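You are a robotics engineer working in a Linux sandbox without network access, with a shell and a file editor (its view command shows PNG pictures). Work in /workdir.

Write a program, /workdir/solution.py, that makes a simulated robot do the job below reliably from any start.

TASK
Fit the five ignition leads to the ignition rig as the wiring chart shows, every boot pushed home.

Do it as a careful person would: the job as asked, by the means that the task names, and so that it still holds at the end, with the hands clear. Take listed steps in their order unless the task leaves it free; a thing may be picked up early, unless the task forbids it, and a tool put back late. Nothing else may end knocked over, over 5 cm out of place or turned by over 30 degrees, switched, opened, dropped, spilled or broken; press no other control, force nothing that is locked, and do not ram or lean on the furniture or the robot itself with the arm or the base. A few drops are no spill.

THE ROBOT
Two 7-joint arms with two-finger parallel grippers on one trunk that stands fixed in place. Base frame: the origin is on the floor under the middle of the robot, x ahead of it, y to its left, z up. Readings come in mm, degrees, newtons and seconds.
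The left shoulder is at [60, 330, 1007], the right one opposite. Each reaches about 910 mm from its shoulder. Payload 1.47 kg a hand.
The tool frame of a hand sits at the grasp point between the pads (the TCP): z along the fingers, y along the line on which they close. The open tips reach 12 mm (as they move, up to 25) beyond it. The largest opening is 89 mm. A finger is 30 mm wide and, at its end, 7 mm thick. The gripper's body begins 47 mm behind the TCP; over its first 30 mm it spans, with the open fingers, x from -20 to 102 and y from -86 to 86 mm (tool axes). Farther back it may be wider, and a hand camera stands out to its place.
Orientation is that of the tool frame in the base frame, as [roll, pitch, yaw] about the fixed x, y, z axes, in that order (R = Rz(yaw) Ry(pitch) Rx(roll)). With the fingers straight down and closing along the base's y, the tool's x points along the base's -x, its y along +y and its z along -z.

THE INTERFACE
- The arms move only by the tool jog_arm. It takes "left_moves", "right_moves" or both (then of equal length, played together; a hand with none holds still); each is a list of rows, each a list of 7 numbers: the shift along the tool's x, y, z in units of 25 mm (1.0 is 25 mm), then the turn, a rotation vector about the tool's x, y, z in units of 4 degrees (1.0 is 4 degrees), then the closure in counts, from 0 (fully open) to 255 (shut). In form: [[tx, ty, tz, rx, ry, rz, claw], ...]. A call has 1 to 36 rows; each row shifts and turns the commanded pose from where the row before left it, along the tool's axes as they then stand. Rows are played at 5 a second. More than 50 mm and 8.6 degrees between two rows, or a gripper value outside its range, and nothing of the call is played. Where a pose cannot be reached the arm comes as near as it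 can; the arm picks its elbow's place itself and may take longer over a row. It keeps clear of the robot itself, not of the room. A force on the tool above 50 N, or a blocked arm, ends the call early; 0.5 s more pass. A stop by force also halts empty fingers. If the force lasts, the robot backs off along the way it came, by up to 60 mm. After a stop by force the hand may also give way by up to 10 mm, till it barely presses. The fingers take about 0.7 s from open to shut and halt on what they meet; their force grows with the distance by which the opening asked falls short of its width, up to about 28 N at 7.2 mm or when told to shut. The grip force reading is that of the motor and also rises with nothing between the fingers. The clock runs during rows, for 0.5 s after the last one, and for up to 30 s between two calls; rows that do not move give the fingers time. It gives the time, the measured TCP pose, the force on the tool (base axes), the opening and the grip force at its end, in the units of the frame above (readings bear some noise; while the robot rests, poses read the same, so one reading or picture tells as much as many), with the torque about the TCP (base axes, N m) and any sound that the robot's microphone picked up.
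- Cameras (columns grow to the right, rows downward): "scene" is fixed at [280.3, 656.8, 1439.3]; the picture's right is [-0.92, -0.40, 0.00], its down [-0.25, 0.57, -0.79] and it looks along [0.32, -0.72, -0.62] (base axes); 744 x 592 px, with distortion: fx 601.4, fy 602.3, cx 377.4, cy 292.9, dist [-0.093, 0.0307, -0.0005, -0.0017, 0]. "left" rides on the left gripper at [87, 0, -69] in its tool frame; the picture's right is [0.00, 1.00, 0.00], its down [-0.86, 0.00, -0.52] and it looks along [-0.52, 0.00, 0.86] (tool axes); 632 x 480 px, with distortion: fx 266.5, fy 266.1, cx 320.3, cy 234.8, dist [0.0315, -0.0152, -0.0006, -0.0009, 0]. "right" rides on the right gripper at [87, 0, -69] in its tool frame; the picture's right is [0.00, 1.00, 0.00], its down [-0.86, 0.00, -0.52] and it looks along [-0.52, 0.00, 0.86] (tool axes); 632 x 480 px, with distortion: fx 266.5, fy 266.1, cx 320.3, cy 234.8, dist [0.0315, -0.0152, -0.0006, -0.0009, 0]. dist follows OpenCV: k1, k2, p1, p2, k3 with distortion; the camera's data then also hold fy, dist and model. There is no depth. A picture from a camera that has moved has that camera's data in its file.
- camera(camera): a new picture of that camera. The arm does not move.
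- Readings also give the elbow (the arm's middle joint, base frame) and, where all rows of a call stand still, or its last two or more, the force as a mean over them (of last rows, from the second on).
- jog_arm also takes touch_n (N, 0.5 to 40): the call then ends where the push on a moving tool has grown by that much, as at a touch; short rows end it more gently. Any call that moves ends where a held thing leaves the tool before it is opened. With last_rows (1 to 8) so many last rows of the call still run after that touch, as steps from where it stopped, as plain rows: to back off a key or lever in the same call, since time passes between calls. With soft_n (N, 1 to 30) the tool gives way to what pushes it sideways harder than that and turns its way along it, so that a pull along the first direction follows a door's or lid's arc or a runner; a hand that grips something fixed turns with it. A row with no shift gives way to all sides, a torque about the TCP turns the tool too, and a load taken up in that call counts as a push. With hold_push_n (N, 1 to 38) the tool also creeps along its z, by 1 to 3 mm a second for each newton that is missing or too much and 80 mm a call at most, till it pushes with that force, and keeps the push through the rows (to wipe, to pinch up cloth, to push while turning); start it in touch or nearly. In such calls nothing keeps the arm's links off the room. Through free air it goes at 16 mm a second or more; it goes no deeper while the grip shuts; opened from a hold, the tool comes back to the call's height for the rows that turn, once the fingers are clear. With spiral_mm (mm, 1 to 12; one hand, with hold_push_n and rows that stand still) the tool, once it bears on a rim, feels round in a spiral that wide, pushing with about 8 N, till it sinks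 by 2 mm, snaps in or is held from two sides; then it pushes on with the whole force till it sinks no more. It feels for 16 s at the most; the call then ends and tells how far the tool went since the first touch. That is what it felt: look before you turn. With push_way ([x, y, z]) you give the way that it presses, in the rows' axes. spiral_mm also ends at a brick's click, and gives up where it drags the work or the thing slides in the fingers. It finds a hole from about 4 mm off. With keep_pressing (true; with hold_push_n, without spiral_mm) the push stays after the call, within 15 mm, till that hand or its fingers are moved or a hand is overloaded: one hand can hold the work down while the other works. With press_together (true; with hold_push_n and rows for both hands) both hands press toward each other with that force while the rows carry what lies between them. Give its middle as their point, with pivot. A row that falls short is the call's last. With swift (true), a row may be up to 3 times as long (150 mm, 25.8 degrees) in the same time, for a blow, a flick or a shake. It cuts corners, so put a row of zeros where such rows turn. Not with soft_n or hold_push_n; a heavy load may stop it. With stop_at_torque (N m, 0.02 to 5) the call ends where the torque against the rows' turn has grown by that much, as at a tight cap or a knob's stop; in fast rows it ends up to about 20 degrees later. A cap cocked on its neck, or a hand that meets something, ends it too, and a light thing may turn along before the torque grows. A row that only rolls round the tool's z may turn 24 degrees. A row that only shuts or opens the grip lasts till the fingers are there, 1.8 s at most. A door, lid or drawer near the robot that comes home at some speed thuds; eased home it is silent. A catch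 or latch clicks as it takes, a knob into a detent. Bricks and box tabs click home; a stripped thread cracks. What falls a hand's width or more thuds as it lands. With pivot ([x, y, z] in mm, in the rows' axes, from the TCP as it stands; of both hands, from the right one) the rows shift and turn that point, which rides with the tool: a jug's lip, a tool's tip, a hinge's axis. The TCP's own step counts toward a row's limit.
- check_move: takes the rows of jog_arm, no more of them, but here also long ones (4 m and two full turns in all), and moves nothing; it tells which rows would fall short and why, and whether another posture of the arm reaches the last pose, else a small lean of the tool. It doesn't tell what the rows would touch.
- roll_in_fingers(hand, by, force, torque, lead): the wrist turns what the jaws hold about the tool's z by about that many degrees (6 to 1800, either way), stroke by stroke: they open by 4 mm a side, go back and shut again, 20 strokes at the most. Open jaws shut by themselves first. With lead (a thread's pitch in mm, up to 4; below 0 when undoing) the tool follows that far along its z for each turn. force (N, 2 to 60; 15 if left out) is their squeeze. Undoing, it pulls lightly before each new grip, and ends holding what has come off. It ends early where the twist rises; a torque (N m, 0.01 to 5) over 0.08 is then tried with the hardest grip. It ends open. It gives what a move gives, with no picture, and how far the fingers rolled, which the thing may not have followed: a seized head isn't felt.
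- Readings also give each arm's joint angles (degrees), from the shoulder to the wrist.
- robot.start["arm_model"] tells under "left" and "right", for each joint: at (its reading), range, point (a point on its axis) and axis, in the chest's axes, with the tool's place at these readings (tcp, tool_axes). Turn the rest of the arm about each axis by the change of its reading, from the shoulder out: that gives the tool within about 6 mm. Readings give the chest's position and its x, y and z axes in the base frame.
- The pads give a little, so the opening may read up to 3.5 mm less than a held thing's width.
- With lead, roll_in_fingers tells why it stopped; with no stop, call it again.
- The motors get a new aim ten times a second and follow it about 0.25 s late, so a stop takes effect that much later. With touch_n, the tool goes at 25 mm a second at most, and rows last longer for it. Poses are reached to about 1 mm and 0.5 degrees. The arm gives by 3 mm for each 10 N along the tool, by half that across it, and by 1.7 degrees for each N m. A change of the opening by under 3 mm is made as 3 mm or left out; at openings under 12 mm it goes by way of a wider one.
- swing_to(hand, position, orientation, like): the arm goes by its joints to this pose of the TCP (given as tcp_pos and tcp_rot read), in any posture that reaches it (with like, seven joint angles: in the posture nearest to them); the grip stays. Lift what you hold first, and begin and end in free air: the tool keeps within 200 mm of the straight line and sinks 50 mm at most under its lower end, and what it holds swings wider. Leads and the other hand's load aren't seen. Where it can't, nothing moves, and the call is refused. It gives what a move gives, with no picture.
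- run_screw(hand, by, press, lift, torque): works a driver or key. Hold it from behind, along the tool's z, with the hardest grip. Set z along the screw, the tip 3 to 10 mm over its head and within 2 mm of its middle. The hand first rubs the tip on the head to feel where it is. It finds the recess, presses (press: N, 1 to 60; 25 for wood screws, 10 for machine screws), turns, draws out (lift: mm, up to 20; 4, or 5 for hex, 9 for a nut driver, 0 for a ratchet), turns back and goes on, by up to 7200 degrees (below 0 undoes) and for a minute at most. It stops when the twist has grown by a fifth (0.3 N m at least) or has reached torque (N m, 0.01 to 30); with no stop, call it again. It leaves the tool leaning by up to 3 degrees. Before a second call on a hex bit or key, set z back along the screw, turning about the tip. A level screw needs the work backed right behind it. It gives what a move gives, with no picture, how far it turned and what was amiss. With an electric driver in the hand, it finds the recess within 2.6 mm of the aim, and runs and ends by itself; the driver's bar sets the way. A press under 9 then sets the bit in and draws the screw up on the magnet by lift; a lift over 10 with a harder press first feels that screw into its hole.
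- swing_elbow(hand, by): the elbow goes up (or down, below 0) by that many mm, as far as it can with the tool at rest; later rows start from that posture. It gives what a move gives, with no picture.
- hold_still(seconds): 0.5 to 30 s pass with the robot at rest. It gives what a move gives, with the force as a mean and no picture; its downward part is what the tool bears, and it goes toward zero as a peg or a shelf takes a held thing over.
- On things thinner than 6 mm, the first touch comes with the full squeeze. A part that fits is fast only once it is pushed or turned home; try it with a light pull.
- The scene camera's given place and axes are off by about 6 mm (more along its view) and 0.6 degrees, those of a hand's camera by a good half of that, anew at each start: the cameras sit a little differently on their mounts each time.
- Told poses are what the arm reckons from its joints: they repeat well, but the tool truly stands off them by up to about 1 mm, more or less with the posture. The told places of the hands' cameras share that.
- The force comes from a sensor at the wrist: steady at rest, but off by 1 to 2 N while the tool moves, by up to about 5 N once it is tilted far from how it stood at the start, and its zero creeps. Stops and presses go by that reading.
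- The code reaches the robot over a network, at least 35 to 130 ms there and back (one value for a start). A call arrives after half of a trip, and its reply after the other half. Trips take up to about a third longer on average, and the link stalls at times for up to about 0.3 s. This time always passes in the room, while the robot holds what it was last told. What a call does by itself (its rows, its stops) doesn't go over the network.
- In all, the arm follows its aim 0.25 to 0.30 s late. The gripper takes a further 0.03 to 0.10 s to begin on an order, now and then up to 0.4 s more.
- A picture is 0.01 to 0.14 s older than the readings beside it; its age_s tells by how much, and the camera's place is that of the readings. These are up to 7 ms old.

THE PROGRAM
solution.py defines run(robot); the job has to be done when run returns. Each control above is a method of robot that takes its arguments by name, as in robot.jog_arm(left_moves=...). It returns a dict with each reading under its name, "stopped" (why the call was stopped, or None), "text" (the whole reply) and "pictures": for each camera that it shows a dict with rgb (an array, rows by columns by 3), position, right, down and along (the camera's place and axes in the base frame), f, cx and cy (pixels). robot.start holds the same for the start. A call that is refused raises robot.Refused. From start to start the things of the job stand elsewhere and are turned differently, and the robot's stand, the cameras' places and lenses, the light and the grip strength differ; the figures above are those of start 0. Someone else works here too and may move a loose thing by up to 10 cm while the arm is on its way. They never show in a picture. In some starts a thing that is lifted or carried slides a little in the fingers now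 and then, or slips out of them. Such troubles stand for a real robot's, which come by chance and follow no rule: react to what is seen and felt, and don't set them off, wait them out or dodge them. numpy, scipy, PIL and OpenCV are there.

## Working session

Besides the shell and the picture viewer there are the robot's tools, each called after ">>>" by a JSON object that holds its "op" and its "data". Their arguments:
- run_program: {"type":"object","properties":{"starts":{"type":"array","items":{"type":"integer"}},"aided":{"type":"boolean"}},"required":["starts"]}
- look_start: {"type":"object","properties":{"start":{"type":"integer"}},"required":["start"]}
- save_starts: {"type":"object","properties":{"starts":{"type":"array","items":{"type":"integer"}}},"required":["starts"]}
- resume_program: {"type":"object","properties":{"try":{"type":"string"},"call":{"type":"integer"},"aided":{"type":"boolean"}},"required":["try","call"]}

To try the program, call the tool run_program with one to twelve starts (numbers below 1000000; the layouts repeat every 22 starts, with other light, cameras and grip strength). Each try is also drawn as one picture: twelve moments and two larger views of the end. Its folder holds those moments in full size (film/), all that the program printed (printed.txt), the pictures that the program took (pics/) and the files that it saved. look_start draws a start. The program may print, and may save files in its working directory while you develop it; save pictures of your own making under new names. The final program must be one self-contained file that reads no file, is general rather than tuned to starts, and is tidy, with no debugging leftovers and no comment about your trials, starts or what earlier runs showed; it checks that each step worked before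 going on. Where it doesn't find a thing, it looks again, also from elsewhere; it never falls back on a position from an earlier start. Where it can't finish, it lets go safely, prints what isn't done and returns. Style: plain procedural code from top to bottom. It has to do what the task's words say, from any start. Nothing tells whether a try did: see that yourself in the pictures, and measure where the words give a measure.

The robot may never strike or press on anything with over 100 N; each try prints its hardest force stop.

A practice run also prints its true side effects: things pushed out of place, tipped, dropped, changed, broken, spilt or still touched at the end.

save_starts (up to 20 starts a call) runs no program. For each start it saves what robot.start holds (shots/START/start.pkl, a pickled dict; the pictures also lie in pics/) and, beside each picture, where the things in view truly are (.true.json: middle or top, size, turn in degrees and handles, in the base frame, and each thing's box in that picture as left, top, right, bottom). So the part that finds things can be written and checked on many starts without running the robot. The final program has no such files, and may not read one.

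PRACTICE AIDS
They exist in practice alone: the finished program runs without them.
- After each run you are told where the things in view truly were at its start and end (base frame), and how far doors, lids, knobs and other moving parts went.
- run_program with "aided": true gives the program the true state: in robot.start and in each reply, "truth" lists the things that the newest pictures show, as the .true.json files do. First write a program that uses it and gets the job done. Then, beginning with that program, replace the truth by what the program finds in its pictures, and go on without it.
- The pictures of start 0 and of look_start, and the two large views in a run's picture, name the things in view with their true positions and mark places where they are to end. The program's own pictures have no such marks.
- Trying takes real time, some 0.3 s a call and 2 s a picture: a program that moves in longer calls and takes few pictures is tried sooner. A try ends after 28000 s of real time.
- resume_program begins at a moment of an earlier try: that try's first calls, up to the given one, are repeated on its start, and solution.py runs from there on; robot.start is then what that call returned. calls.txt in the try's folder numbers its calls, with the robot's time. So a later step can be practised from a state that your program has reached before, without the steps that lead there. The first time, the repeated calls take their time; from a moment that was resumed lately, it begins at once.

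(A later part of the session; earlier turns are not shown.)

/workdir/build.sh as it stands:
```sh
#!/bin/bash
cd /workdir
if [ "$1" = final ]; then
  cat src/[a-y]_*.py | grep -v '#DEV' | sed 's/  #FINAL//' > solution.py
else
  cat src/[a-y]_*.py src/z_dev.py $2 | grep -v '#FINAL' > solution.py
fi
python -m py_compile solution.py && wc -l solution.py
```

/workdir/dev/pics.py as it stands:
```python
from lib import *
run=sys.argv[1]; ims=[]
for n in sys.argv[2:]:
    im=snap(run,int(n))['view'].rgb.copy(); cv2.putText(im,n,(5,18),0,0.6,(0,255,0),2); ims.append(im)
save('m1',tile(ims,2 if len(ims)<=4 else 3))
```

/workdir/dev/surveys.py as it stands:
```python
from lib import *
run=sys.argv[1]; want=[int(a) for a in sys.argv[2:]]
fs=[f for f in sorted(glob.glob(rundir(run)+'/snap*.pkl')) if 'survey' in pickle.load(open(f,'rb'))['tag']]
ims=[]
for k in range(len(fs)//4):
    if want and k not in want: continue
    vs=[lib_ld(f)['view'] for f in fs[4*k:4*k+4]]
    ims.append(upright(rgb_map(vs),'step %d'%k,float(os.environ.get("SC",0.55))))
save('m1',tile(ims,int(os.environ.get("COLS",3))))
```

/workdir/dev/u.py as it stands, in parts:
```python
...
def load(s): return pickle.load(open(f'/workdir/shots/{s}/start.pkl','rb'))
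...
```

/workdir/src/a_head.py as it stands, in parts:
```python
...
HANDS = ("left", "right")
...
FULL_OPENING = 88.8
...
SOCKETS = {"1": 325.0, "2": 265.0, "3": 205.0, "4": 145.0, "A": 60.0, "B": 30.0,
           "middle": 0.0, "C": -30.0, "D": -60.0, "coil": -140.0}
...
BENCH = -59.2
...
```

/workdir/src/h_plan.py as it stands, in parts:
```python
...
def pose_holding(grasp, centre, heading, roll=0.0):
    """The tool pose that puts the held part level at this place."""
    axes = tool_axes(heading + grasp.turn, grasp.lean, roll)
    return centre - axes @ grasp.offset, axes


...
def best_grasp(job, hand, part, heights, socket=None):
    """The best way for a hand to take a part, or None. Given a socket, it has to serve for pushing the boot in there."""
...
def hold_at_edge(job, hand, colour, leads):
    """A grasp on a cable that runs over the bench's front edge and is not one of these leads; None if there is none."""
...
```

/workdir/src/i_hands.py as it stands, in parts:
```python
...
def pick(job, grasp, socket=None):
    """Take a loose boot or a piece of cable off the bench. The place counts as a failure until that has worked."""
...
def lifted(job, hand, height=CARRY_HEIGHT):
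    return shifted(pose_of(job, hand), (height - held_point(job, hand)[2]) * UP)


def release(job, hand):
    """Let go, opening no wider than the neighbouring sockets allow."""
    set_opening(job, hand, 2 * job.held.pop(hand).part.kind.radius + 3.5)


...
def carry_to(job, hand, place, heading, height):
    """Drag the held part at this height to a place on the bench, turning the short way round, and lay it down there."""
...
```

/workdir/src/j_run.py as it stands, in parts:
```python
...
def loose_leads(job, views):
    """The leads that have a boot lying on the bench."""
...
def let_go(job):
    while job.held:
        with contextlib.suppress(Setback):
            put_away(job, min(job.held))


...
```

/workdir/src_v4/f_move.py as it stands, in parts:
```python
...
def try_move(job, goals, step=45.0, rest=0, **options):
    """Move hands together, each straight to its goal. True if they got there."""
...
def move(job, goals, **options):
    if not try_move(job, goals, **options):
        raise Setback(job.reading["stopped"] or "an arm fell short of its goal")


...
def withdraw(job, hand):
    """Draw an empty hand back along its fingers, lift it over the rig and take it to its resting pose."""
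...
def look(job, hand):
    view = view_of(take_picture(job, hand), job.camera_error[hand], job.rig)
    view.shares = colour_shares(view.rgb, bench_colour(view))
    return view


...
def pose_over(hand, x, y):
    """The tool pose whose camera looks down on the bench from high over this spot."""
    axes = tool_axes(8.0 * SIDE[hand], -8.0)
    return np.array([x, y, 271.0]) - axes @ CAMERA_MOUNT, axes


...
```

```bash
cd /workdir/dev && SC=0.6 COLS=3 python surveys.py 020_start106 4 5 6 7 8 9 10 11 12 && cp ../v/m1.png ../v/m2.png && SC=0.6 COLS=3 python surveys.py 020_start85 0 1 2 3 4 5 6 7 8 9 11 12; awk '/^STEP blue middle coil 0 t 690/,/^STEP blue middle coil 1 t 884/' ../runs/020_start106/log.txt | grep -v "push\|survey\|withdraw" | cut -c1-200
```

```text
STEP blue middle coil 0 t 690.2
   LEAD blue bur 0.0 ('l', [-100.0, -152.0], 96) ('r', [-176.0, -468.0], -108)
  #387 698.6 aim_at_boot R [ -52.2 -124.9   89.1] [-83.6  -8.1 -20.2] F [-0.   0.2 -0.5] w 88.8 J [-37  46  62  88 -26  87 -67]  
  #388 pic 76 right ['aim_at_boot', 'pick']
  #389 702.2 hover R [ -99.2 -161.3   27. ] [-84.2   0.1   0. ] F [ 0.4  0.1 -0.5] w 88.8 J [-60  30  69 127 -38  49 -62]  
  #390 pic 77 right ['hover', 'aim_at_boot']
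   TRUTH quality 0.69 8.0 est [-102.3 -153.7  -48.5] 99.1 8.8 err(along,across,z) [ 0.2  1.1 -0.3] yaw 17.0 tilt 96
   GRASP right 8.0 along -10.0 turn 180.0 lean 0.0 roll 0.0 depth 5.7
  #391 704.9 close_on R [ -99.3 -171.    -3.3] [-80.7  -9.    0.3] F [ 0.2  0.3 -0.5] w 22.8 J [-64  38  67 127 -39  44 -70]  
  #392 707.9 close_on R [ -99.8 -166.7  -31. ] [-80.8  -8.5   0.1] F [ 0.4  0.1 -0.6] w 22.8 J [-59  40  62 127 -42  42 -68]  
  #393 709.1 set_opening R [ -99.6 -166.8  -30.8] [-80.8  -8.5   0.1] F [ 0.4  0.1 -0.4] w 16.0 J [-59  40  62 127 -42  41 -68]  
  #394 714.0 fit_blue R [ -99.6 -166.6   61. ] [-80.8  -8.6   0.1] F [ 0.1  0.1 -0.9] w 16.0 J [-72  34  80 126 -32  53 -73]  
  #395 720.4 fit_blue R [-76.2 -35.7  63.8] [-102.4   -0.4   -0.1] F [ 0.2  0.  -0.8] w 16.0 J [-36  31  63 114 -33  56 -35]  
  #396 723.9 fit_blue R [-86.  -25.6  63.4] [179.8  -0.    0.2] F [ 0.3  0.  -0.6] w 16.0 J [-24  22  50 116 -22  52  37]  
  #397 725.3 line_up R [-44.4   1.2  64.1] [179.8  -0.    0.2] F [ 0.2  0.2 -0.7] w 16.0 J [-16  31  45 103 -26  57  40]  
  #398 728.5 line_up R [-44.1  -0.6  18.6] [179.9  -0.1  -0.2] F [ 0.3  0.2 -0.5] w 16.0 J [-14  35  42 105 -29  51  42]  
  #399 pic 78 right ['line_up', 'insert']
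   INHAND [-0.3  0.3 -3.2] 0.2
   HELD before right assumed [10.3  0.  19.4] -3.1558007066173945 true-assumed [0.4 0.2 0.4] yaw -93.0 tilt 88
  #400 729.8 line_up R [-44.3   0.5  18.5] [179.9  -2.7  -0. ] F [ 0.2  0.1 -0.6] w 16.0 J [-14  33  42 108 -31  48  44]  
  #401 pic 79 right ['line_up', 'insert']
   INHAND [-0.2 -0.1 -3. ] 0.0
   HELD before right assumed [10.4  0.  18.9] -2.9533831143299385 true-assumed [-0.4  0.2  0.2] yaw -90.0 tilt 90
  #402 731.7 insert R [-39.8  -0.7  18.5] [-179.6   -3.2    0.2] F [ 0.2  0.2 -0.7] w 16.0 J [-14  34  41 107 -32  48  43]  
      unloaded [-0.8  0.5 -1.1]
   INSERT middle 0.0 0.0 [ 0.2  0.2 -0.8] [-0.6  0.7 -1.8]
  #417 746.4 set_opening R [-20.8   0.1  18.5] [-179.9   -5.4   -0.4] F [-0.6  0.7 -0.9] w 18.9 J [-12  35  39 105 -33  46  44]  
  #420 757.5 swing R [-124.3 -240.3  190.6] [-8.4 -8.   0. ] F [ 0.1  0.2 -0.3] w 88.8 J [   8   -1  -11  113    0   76 -175]  
   OUT {'1': np.float64(-0.5), '2': np.float64(-0.5), 'C': np.float64(-0.25), 'middle': np.float64(-0.25), '3': np.float64(-0.25), '4': np.float64(0.0), 'D': np.float64(-0.25), 'A': np.float64(-0.25),
STEP blue middle coil 1 t 768.8
   EDGE 0.91 [-290.    89.   -59.2] -200.0
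   FETCH [-267.4   80.8  -55.7] -200.0
  #431 778.3 hover R [-267.2   81.2   26.3] [159.9   0.3   0.2] F [ 0.4 -0.1 -0.5] w 88.8 J [ 14   4  31 139  -3  38  68]  
  #432 pic 84 right ['hover', 'aim_at_cable']
   GRASP right 3.5 along 0.0 turn 0.0 lean 0.0 roll 0.0 depth 2.3
  #433 780.4 close_on R [-267.5   80.7   -4.8] [159.9  -0.    0.2] F [ 0.4  0.1 -0.4] w 14.0 J [ 15   9  30 140  -9  33  72]  
  #434 783.4 close_on R [-267.5   80.6  -32.6] [159.9  -0.   -0.2] F [ 0.3  0.  -0.4] w 14.0 J [ 17  14  27 140 -14  28  75]  
  #435 784.6 set_opening R [-267.5   80.6  -32.7] [159.9  -0.   -0.2] F [ 0.4  0.2 -0.4] w 5.6 J [ 17  14  27 140 -14  28  75]  
  #436 790.3 carry_to R [-268.2   80.2   76.8] [159.9  -0.   -0.3] F [ 0.6 -0.1 -1.1] w 5.6 J [ 14  -4  31 137   3  46  63]  
  #437 798.1 carry_to R [-205.2  -78.7   76.5] [-109.2    0.3    0. ] F [-0.3 -0.1 -0.6] w 5.6 J [ 11 -10  10 144   2  46 -51]  
  #438 801.2 carry_to R [-183.9 -130.2   77.3] [-79.8   0.1   0.2] F [ 0.1 -0.4 -0.7] w 5.6 J [ 10  -9   2 143   0  46 -88]  
  #439 806.2 carry_to R [-181.2 -160.    -9.7] [-79.8   0.1   0.1] F [ 0.1 -0.1 -0.7] w 5.6 J [  8   4   0 147   0  29 -92]  
  #440 808.2 lay_down R [-180.4 -159.4  -32.7] [-79.8   0.2   0.2] F [0.1 0.4 0.9] w 5.6 J [  8   8   0 147   0  25 -91]  
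  #441 809.4 set_opening R [-180.8 -159.7  -32.8] [-80.3   0.2   0.2] F [ 0.3 -0.1 -0.4] w 10.8 J [  8   8   0 147   0  25 -91]  
  #446 820.2 swing R [-124.5 -240.5  190.5] [-8.  -7.8 -0.1] F [-0.1  0.3 -0.4] w 88.8 J [  26   -1  -29  113    0   76 -175]  
   OUT {'1': np.float64(0.0), '2': np.float64(-0.5), 'C': np.float64(-0.5), 'middle': np.float64(-1.25), '3': np.float64(-0.25), '4': np.float64(0.25), 'D': np.float64(-0.75), 'A': np.float64(-0.75), 
STEP blue middle coil 1 t 830.0
   EDGE 0.94 [-290.     7.   -59.2] -184.0
   FETCH [-266.1    5.3  -55.7] -184.0
  #455 839.2 hover R [-265.8    5.3   27.4] [175.9   0.1   0.1] F [ 0.4 -0.2 -0.6] w 88.8 J [ 20  -5  17 149   2  36  39]  
  #456 pic 89 right ['hover', 'aim_at_cable']
   GRASP right 3.5 along 0.0 turn 0.0 lean 0.0 roll 0.0 depth 2.3
  #457 841.2 close_on R [-266.3    6.6   -5. ] [176.    0.1   0.1] F [ 0.3 -0.2 -0.7] w 13.7 J [ 20   1  17 150   0  30  41]  
  #458 844.7 close_on R [-266.1    7.2  -33.1] [176.    0.1   0.1] F [0.4 0.1 0.4] w 13.7 J [ 20   6  16 150  -4  24  44] row 12 (right hand): the force on the tool changed by as much as was asked; th
  #459 845.5 close_on R [-266.4    7.2  -32. ] [176.    0.1   0.1] F [ 0.2  0.  -0.7] w 13.7 J [ 20   6  16 150  -4  24  44]  
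  #460 846.8 set_opening R [-265.7    6.2  -32.2] [176.   -0.   -0.4] F [ 0.2  0.  -0.7] w 5.2 J [ 20   6  16 150  -3  24  43]  
  #461 852.4 carry_to R [-264.9    6.4   77.2] [175.9   0.1   0. ] F [ 4.3 -0.1 -2.8] w 5.2 J [ 21 -12  16 146   5  46  37]  
  #462 859.9 carry_to R [-186.8 -130.2   77.2] [-80.4  -0.3   0. ] F [ 0.4  0.3 -1. ] w 5.2 J [ 21  -9  -8 143  -1  46 -86]  
  #463 864.7 carry_to R [-180.1 -159.5   -8.5] [-80.    0.3   0.1] F [ 0.4  0.2 -0.6] w 5.2 J [ 19   4 -10 147   1  29 -92]  
  #464 866.7 lay_down R [-179.6 -159.   -31.1] [-80.    0.4   0.2] F [1.  1.1 0.8] w 5.2 J [ 18   8 -10 147   2  25 -93]  
  #465 868.0 set_opening R [-179.2 -159.8  -31.5] [-80.    0.4   0.1] F [ 0.2  0.1 -0.5] w 10.4 J [ 18   8 -10 147   2  25 -93]  
   OUT {'1': np.float64(0.0), '2': np.float64(0.25), 'C': np.float64(-0.25), 'middle': np.float64(-1.25), '3': np.float64(0.25), '4': np.float64(0.5), 'D': np.float64(-0.5), 'A': np.float64(-0.5), 'B'
STEP blue middle coil 1 t 884.9
```

View /workdir/v/m2.png

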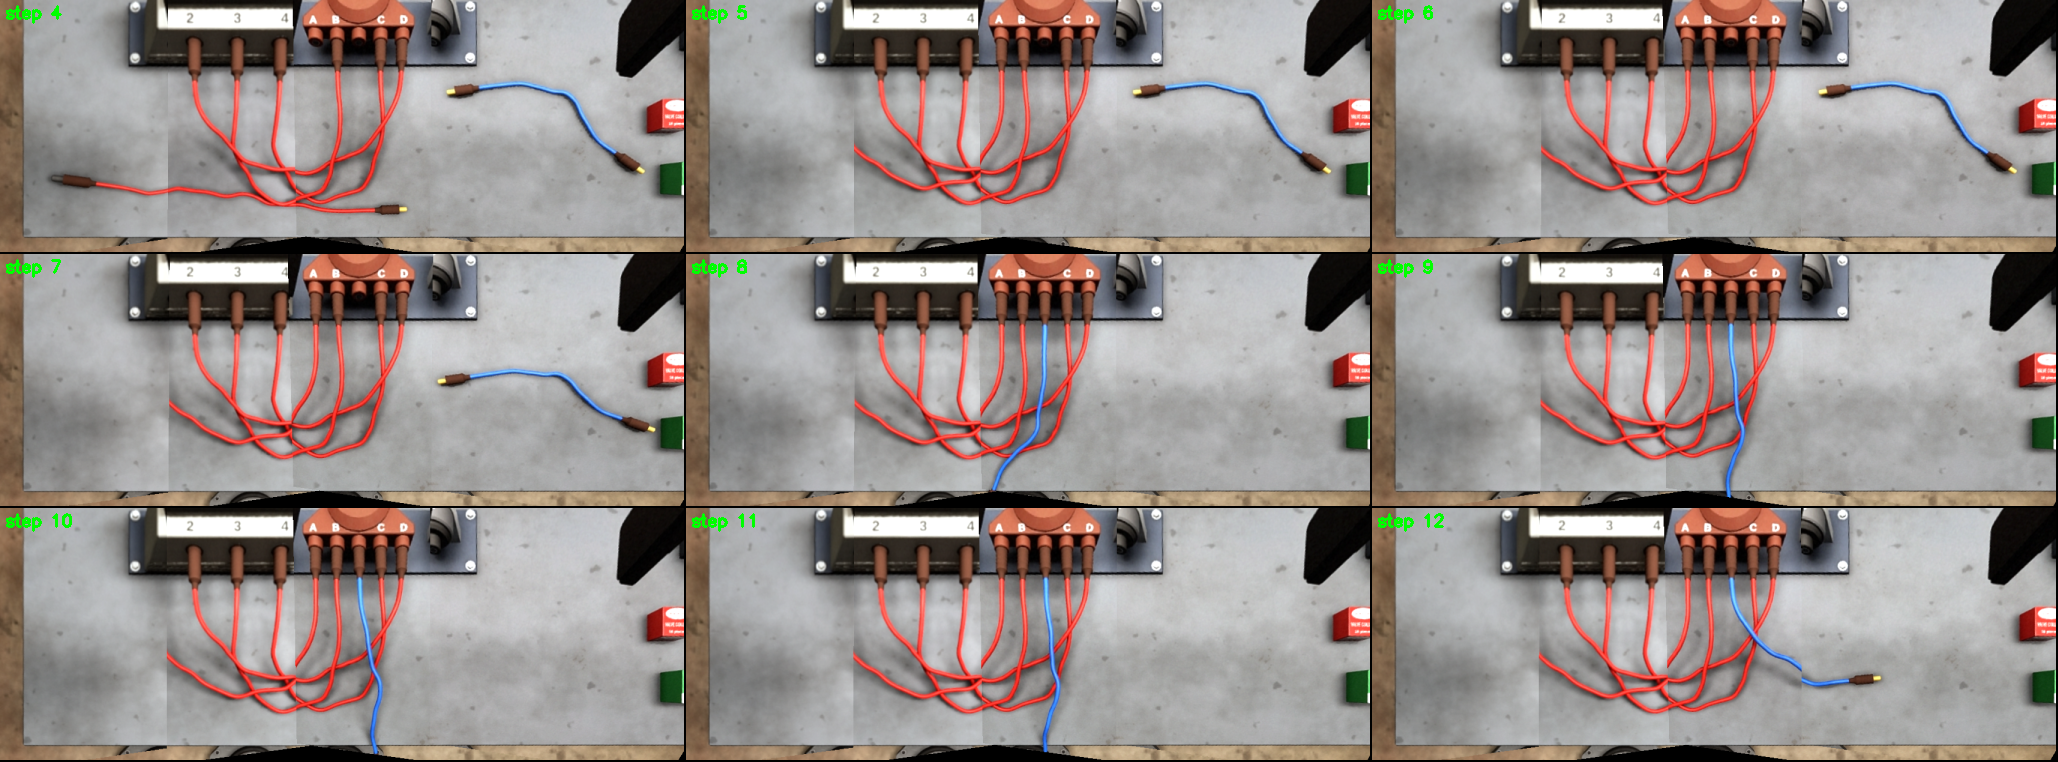

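View /workdir/v/m1.png

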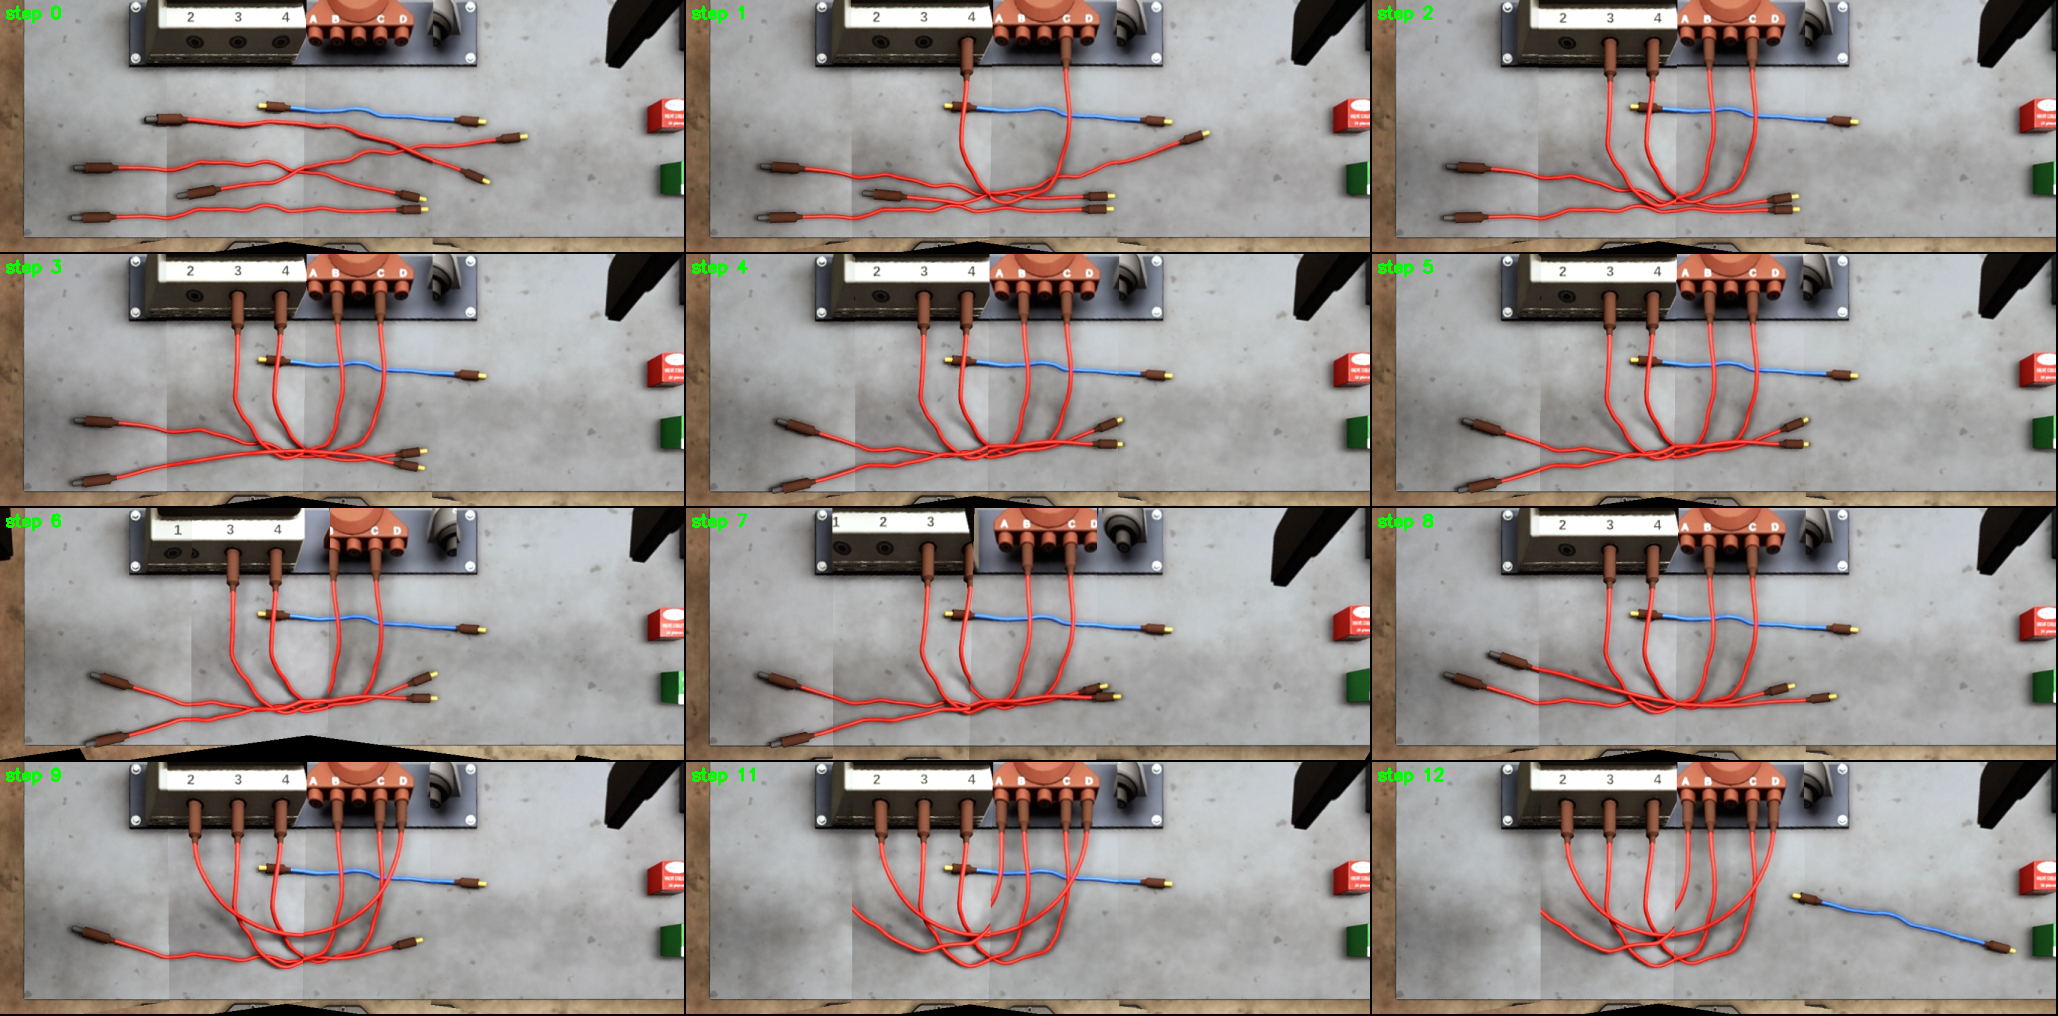

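```bash
cd /workdir && grep -n "STEP blue middle coil 1 t 768" -B6 runs/020_start106/log.txt | cut -c1-120; sed -n 428,434p runs/020_start106/calls.txt | cut -c1-150; python - <<'E'
import pickle,numpy as np
a=pickle.load(open('/workdir/runs/020_start106/snap080.pkl','rb')); b=pickle.load(open('/workdir/runs/020_start106/snap083.pkl','rb'))
print(a['cam'],b['cam'])
open('/workdir/dev/exp_fetch.py','w').write('''

def run(robot):
    job = SimpleNamespace(robot=robot, reading=robot.hold_still(seconds=0.5), rig=(np.array(%r), np.array(%r)), held={}, seated=set(SOCKETS)-{"coil"}, snapped=set(),
                          opening={hand: FULL_OPENING for hand in HANDS}, camera_error={"left": np.array(%r), "right": np.array(%r)},
                          shares=None, heights=None, sockets={"left": "middle", "right": "coil"}, failures=[], strangers=[], snaps=0, shifts=0, setbacks=0,
                          tries=Counter(), pushes=Counter(), chance=np.random.default_rng(0))
    def see():
        withdraw(job, "right")
        views = []
        for y in (-10.0, -230.0):
            try_move(job, {"right": pose_over("right", -200.0, y)}, rest=1)
            views.append(look(job, "right"))
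        return [l for l in loose_leads(job, views) if l.colour == "blue"]
    last = None
    for x, y, heading in VARIANTS:
        try:
            leads = see()
            print(last, [(b.centre.round(), b.heading) for l in leads for b in l.ends.values()])
            if leads:
                pick(job, best_grasp(job, "right", list(leads[0].ends.values())[0], job.heights))
                move(job, {"right": lifted(job, "right", -10.0)}, step=5.0, touch_n=8.0)
                try_move(job, {"right": pose_holding(job.held["right"], np.array([-280.0, -130.0, -10.0]), -130.0)}, step=5.0, touch_n=8.0)
                try_move(job, {"right": pose_holding(job.held["right"], np.array([-335.0, -20.0, -35.0]), -178.0)}, step=5.0, touch_n=8.0)
                release(job, "right")
                see()
            last = None
            g = hold_at_edge(job, "right", "blue", [])
            if g is None:
                print("no hold"); continue
            pick(job, g)
            carry_to(job, "right", np.array([x, y]), heading, BENCH + 115.0)
            last = (x, y, heading, g.part.centre.round())
        except Setback as s:
            print("setback", s)
            let_go(job)
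    print(last, [(b.centre.round(), b.heading) for l in see() for b in l.ends.values()])


VARIANTS = [(-205.0, -125.0, -95.0), (-205.0, -125.0, -95.0), (-205.0, -125.0, -80.0), (-205.0, -125.0, -80.0), (-180.0, -120.0, -80.0), (-180.0, -120.0, -80.0), (-200.0, -150.0, -100.0), (-200.0, -150.0, -100.0)]
''' % (a['rig'][0].tolist(), a['rig'][1].tolist(), a['error'].tolist(), b['error'].tolist()))
E
./build.sh dev dev/exp_fetch.py
```

```text
668-  #426 pic 81 left ['survey', 'next_step']
669-  #427 766.3 survey R [-124.1  -20.7  190.7] [-8. -8.  0.] F [ 0.3  0.  -0.4] w 88.8 J [  20    6    2  105    4   7
670-  #428 pic 82 right ['survey', 'next_step']
671-  #429 768.8 survey R [-124.7 -240.9  190.8] [-8.2 -8.1 -0.2] F [ 0.5  0.3 -0.5] w 88.8 J [   6   -1  -10  113    0 
672-  #430 pic 83 right ['survey', 'next_step']
673-   OUT {'1': np.float64(-0.5), '2': np.float64(-0.5), 'C': np.float64(-0.25), 'middle': np.float64(-0.25), '3': np.f
674:STEP blue middle coil 1 t 768.8
428 766.5 s camera
429 768.8 s jog_arm
430 768.9 s camera
431 778.3 s jog_arm
432 778.4 s camera
433 780.4 s jog_arm
434 783.4 s jog_arm
left right
1556 solution.py
```

>>> {"op": "resume_program", "data": {"try": "020_start106", "call": 430, "aided": true}}

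```text
start 106: the program ran to its end; ended at 1227 s after 175 calls; force stops 0; side effects: none; picture: runs/021_start106/film.png
truly, at the start (base frame, mm): plug lead middle [404.0, 91.0, 744.0]; long boot middle [428.0, 364.0, 748.0], turned -8.0 degrees; short boot middle [386.0, -172.0, 747.0], turned -4.0 degrees; plug lead middle [470.0, -114.0, 749.0]; long boot middle [380.0, 145.0, 748.0], turned -155.0 degrees; short boot middle [533.0, -370.0, 748.0], turned 3.0 degrees; plug lead middle [445.0, -20.0, 744.0]; long boot middle [448.0, 254.0, 748.0], turned 4.0 degrees; short boot middle [440.0, -282.0, 747.0], turned 5.0 degrees; plug lead middle [525.0, 10.0, 746.0]; long boot middle [502.0, 282.0, 748.0], turned 0.0 degrees; short boot middle [599.0, -240.0, 748.0], turned 13.0 degrees; coil lead middle [557.0, -69.0, 744.0]; short boot middle [535.0, 98.0, 747.0], turned 7.0 degrees; short boot middle [576.0, -236.0, 748.0], turned 8.0 degrees
truly, at the end (base frame, mm): plug lead middle [478.0, 75.0, 778.0]; long boot middle [607.0, 210.0, 798.0], turned -87.0 degrees; short boot middle [610.0, -55.0, 798.0], turned 93.0 degrees; plug lead middle [489.0, -14.0, 781.0]; long boot middle [607.0, 150.0, 798.0], turned 92.0 degrees; short boot middle [610.0, -175.0, 798.0], turned -88.0 degrees; plug lead middle [469.0, 1.0, 773.0]; long boot middle [607.0, 90.0, 798.0], turned -89.0 degrees; short boot middle [610.0, -85.0, 798.0], turned 90.0 degrees; plug lead middle [470.0, -61.0, 769.0]; long boot middle [606.0, 30.0, 798.0], turned -89.0 degrees; short boot middle [610.0, -145.0, 798.0], turned 94.0 degrees; coil lead middle [468.0, -181.0, 786.0]; short boot middle [396.0, -311.0, 749.0], turned 177.0 degrees; short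 boot middle [610.0, -116.0, 798.0], turned -89.0 degrees; box of valve collets middle [530.0, -620.0, 756.0], turned -90.0 degrees
None []
(-205.0, -125.0, -95.0, array([-267.,   81.,  -56.])) []
(-205.0, -125.0, -95.0, array([-266.,   -5.,  -56.])) []
(-205.0, -125.0, -80.0, array([-266.,   -1.,  -56.])) []
(-205.0, -125.0, -80.0, array([-266.,    1.,  -56.])) []
(-180.0, -120.0, -80.0, array([-266.,   -1.,  -56.])) []
(-180.0, -120.0, -80.0, array([-266.,    5.,  -56.])) []
(-200.0, -150.0, -100.0, array([-266.,    2.,  -56.])) [(array([-250., -170.,  -51.]), np.float64(-102.0))]
(-200.0, -150.0, -100.0, array([-266.,   -5.,  -56.])) [(array([-224., -196.,  -51.]), np.float64(-96.0))]
```

```bash
cd /workdir && sed -i 's/^VARIANTS = .*/VARIANTS = [(-200.0, -150.0, -100.0), (-200.0, -165.0, -100.0), (-200.0, -165.0, -100.0), (-180.0, -170.0, -110.0), (-180.0, -170.0, -110.0), (-200.0, -150.0, -115.0), (-200.0, -150.0, -115.0), (-215.0, -155.0, -100.0), (-215.0, -155.0, -100.0), (-170.0, -190.0, -105.0), (-170.0, -190.0, -105.0)]/' dev/exp_fetch.py && ./build.sh dev dev/exp_fetch.py; grep -E "carry_to|lay_down" runs/021_start106/log.txt | cut -c1-130 | tail -32
```

```text
1556 solution.py
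  #12 804.4 carry_to R [-207.8  -78.8   76.6] [-104.    -0.1    0.2] F [-0.3 -0.2 -0.6] w 5.6 J [ 11 -10  10 144   2  46 -57]  
  #13 805.9 carry_to R [-201.8  -94.4   76.6] [-95.   -0.1   0.2] F [-0.3 -0.3 -0.5] w 5.6 J [ 11 -10   8 144   2  46 -68]  
  #14 810.7 carry_to R [-204.7 -124.2   -8.9] [-95.   -0.1   0.2] F [ 0.1 -0.2 -0.8] w 5.6 J [  9   1   6 150   0  28 -71]  
  #15 812.7 lay_down R [-203.8 -123.5  -31.5] [-95.   -0.1   0.2] F [0.3 0.5 1.1] w 5.6 J [  9   5   5 151  -1  24 -70]  
  #30 846.2 carry_to R [-264.8   -4.1   77.2] [-179.9   -0.     0. ] F [ 3.5  0.  -2.4] w 5.2 J [  7 -15  29 147  10  46  28]  
  #31 851.6 carry_to R [-203.8  -94.4   79.8] [-95.3  -0.1  -0.1] F [-0.1 -0.2 -0.8] w 5.2 J [ 10 -11   9 144   2  46 -68]  
  #32 856.4 carry_to R [-204.6 -124.9   -9.9] [-95.3  -0.    0.3] F [ 0.  -0.2 -0.8] w 5.2 J [  8   1   7 151   0  28 -70]  
  #33 858.5 lay_down R [-204.  -124.2  -31.8] [-95.2   0.1   0.4] F [0.4 0.5 0.5] w 5.2 J [  8   5   6 151  -2  24 -69]  
  #47 891.1 carry_to R [-264.1   -0.2   77.3] [176.1   0.3  -0.2] F [ 5.3  0.2 -2.9] w 5.6 J [  6 -14  30 146  10  47  32]  
  #48 896.5 carry_to R [-212.4  -94.8   79.4] [-80.3   0.3  -0. ] F [ 0.7  0.3 -1. ] w 5.6 J [ 12 -12   7 146   2  46 -82]  
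  #49 901.4 carry_to R [-205.2 -124.8   -9. ] [-80.3   0.2   0. ] F [ 0.2  0.1 -0.3] w 5.6 J [  9   1   5 150  -1  29 -85]  
  #50 903.4 lay_down R [-204.7 -124.5  -31.5] [-80.3  -0.1   0.3] F [0.5 1.1 1.2] w 5.6 J [  9   5   5 151  -1  24 -85]  
  #64 936.0 carry_to R [-262.5    1.6   77.3] [176.   -0.   -0.1] F [ 6.3  0.2 -3.4] w 5.2 J [  6 -14  30 146  10  46  33] row 25 
  #65 941.4 carry_to R [-213.2  -94.5   78.9] [-80.2  -0.   -0.1] F [ 1.   0.2 -1.1] w 5.6 J [ 12 -12   7 146   2  46 -82]  
  #66 946.2 carry_to R [-205.4 -125.8   -8.3] [-79.8  -0.1  -0.1] F [ 0.3  0.  -0.4] w 5.2 J [ 10   1   4 150   0  29 -86]  
  #67 948.2 lay_down R [-204.8 -125.2  -31.3] [-79.7  -0.    0. ] F [0.2 1.3 1.8] w 5.2 J [ 10   5   4 151  -1  24 -86]  
  #82 981.0 carry_to R [-262.4   -1.3   61.4] [179.7   0.4  -0.2] F [ 5.6  0.3 -2.6] w 5.2 J [  7 -12  29 147   9  44  29] row 23 
  #83 986.9 carry_to R [-187.8  -89.2   79. ] [-79.8   0.3   0.3] F [ 0.1 -0.1 -0.8] w 5.2 J [  9  -8   9 141   1  46 -82]  
  #84 991.7 carry_to R [-180.5 -120.6   -7.6] [-79.8   0.   -0.3] F [ 0.   0.  -0.3] w 5.2 J [  7   5   7 145  -1  30 -85]  
  #85 993.9 lay_down R [-180.8 -119.6  -27.1] [-79.8   0.1  -0.2] F [ 0.1 -0.1  1.3] w 5.2 J [  7   8   7 145  -2  27 -84] row 7 (
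  #104 1044.1 carry_to R [-263.1    4.6   59.4] [-179.9    0.2   -0.3] F [ 6.5  0.  -3.1] w 5.2 J [  9 -10  27 147   8  43  30] ro
  #105 1050.2 carry_to R [-188.1  -91.    78.5] [-80.  -0.   0.] F [ 0.3 -0.3 -0.6] w 5.2 J [ 11  -8   7 141   1  46 -83]  
  #106 1055.0 carry_to R [-181.3 -120.1   -8.7] [-80.   -0.    0.1] F [ 0.1  0.  -0.5] w 5.2 J [  9   5   5 146  -1  30 -85]  
  #107 1057.1 lay_down R [-180.5 -119.3  -26.2] [-80.    0.1   0.1] F [ 0.2 -0.3  0.9] w 5.2 J [  9   8   5 146  -2  26 -84] row 7
  #125 1106.7 carry_to R [-263.3    1.6   56.8] [-180.    -0.1    0.2] F [ 6.   0.2 -2.8] w 5.2 J [ 15 -10  21 147   5  42  32] ro
  #126 1113.5 carry_to R [-197.6 -119.6   77.7] [-100.1   -0.    -0.1] F [ 1.1  0.5 -1.3] w 5.2 J [ 14 -11   0 144   0  46 -65]  
  #127 1118.4 carry_to R [-199.4 -149.2   -9.2] [-100.2   -0.     0.3] F [ 1.1  0.7 -0.3] w 5.2 J [ 12   1  -2 151   0  28 -69]  
  #128 1120.5 lay_down R [-199.4 -148.6  -28.7] [-100.2    0.1    0.3] F [0.9 0.5 1.3] w 5.2 J [ 12   5  -2 151   0  24 -69] row 7
  #163 1201.0 carry_to R [-263.1   -4.9   54.4] [179.8  -0.2  -0.3] F [ 5.7  0.5 -3.1] w 5.2 J [ 26 -10  10 149   3  41  33] row 2
  #164 1207.6 carry_to R [-197.4 -120.1   79.5] [-100.3   -0.     0. ] F [ 1.2  0.8 -1.4] w 5.2 J [ 25 -11 -10 144  -3  46 -63]  
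  #165 1212.5 carry_to R [-200.2 -149.4   -7.2] [-99.9  -0.    0. ] F [ 1.2  1.  -0.1] w 5.2 J [ 23   0 -12 150   0  29 -70]  
  #166 1214.5 lay_down R [-200.  -149.6  -31.4] [-99.9   0.2  -0.1] F [1.2 1.1 1.3] w 5.2 J [ 23   5 -12 151   2  24 -71]  
```

>>> {"op": "resume_program", "data": {"try": "020_start106", "call": 430, "aided": true}}

```text
start 106: the program ran to its end; ended at 1562 s after 312 calls; force stops 0; side effects: none; picture: runs/022_start106/film.png
truly, at the start (base frame, mm): plug lead middle [404.0, 91.0, 744.0]; long boot middle [428.0, 364.0, 748.0], turned -8.0 degrees; short boot middle [386.0, -172.0, 747.0], turned -4.0 degrees; plug lead middle [470.0, -114.0, 749.0]; long boot middle [380.0, 145.0, 748.0], turned -155.0 degrees; short boot middle [533.0, -370.0, 748.0], turned 3.0 degrees; plug lead middle [445.0, -20.0, 744.0]; long boot middle [448.0, 254.0, 748.0], turned 4.0 degrees; short boot middle [440.0, -282.0, 747.0], turned 5.0 degrees; plug lead middle [525.0, 10.0, 746.0]; long boot middle [502.0, 282.0, 748.0], turned 0.0 degrees; short boot middle [599.0, -240.0, 748.0], turned 13.0 degrees; coil lead middle [557.0, -69.0, 744.0]; short boot middle [535.0, 98.0, 747.0], turned 7.0 degrees; short boot middle [576.0, -236.0, 748.0], turned 8.0 degrees
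truly, at the end (base frame, mm): plug lead middle [478.0, 75.0, 778.0]; long boot middle [607.0, 210.0, 798.0], turned -87.0 degrees; short boot middle [610.0, -55.0, 798.0], turned 93.0 degrees; plug lead middle [489.0, -14.0, 781.0]; long boot middle [607.0, 150.0, 798.0], turned 92.0 degrees; short boot middle [610.0, -175.0, 798.0], turned -88.0 degrees; plug lead middle [469.0, 1.0, 772.0]; long boot middle [607.0, 90.0, 798.0], turned -89.0 degrees; short boot middle [610.0, -85.0, 798.0], turned 91.0 degrees; plug lead middle [470.0, -61.0, 769.0]; long boot middle [606.0, 30.0, 798.0], turned -88.0 degrees; short boot middle [610.0, -145.0, 798.0], turned 94.0 degrees; coil lead middle [447.0, -136.0, 790.0]; short boot middle [308.0, -161.0, 727.0], turned 160.0 degrees; short boot middle [609.0, -115.0, 798.0], turned -90.0 degrees; box of valve collets middle [530.0, -620.0, 756.0], turned -90.0 degrees
None []
(-200.0, -150.0, -100.0, array([-267.,   81.,  -56.])) []
(-200.0, -165.0, -100.0, array([-267.,  -39.,  -56.])) [(array([-218., -218.,  -51.]), np.float64(-102.0))]
(-200.0, -165.0, -100.0, array([-266.,  -10.,  -56.])) [(array([-214., -220.,  -51.]), np.float64(-102.0))]
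(-180.0, -170.0, -110.0, array([-266.,  -10.,  -56.])) [(array([-272., -170.,  -51.]), np.float64(-120.0))]
(-180.0, -170.0, -110.0, array([-266.,   -9.,  -56.])) [(array([-252., -192.,  -51.]), np.float64(-114.0))]
(-200.0, -150.0, -115.0, array([-266.,  -11.,  -56.])) [(array([-236., -202.,  -51.]), np.float64(-108.0))]
(-200.0, -150.0, -115.0, array([-266.,  -11.,  -56.])) [(array([-234., -200.,  -51.]), np.float64(-108.0))]
(-215.0, -155.0, -100.0, array([-266.,  -12.,  -56.])) [(array([-228., -202.,  -51.]), np.float64(-102.0))]
(-215.0, -155.0, -100.0, array([-266.,  -13.,  -56.])) []
setback the lead does not lie free
None []
setback the lead does not lie free
None []
```

```bash
cd /workdir/dev && grep -E "pic.*hover|EDGE" ../runs/022_start106/log.txt | tail -6; n=$(grep -E "pic.*hover" ../runs/022_start106/log.txt | tail -3 | awk '{print $3}'); python pics.py 022_start106 $n
```

```text
   EDGE 0.93 [-290.   -12.   -59.2] -180.0
  #281 pic 55 right ['hover', 'aim_at_cable']
   EDGE 0.86 [-290.   -39.   -59.2] -164.0
  #297 pic 58 right ['hover', 'aim_at_cable']
   EDGE 0.86 [-290.   -39.   -59.2] -164.0
  #305 pic 61 right ['hover', 'aim_at_cable']
```

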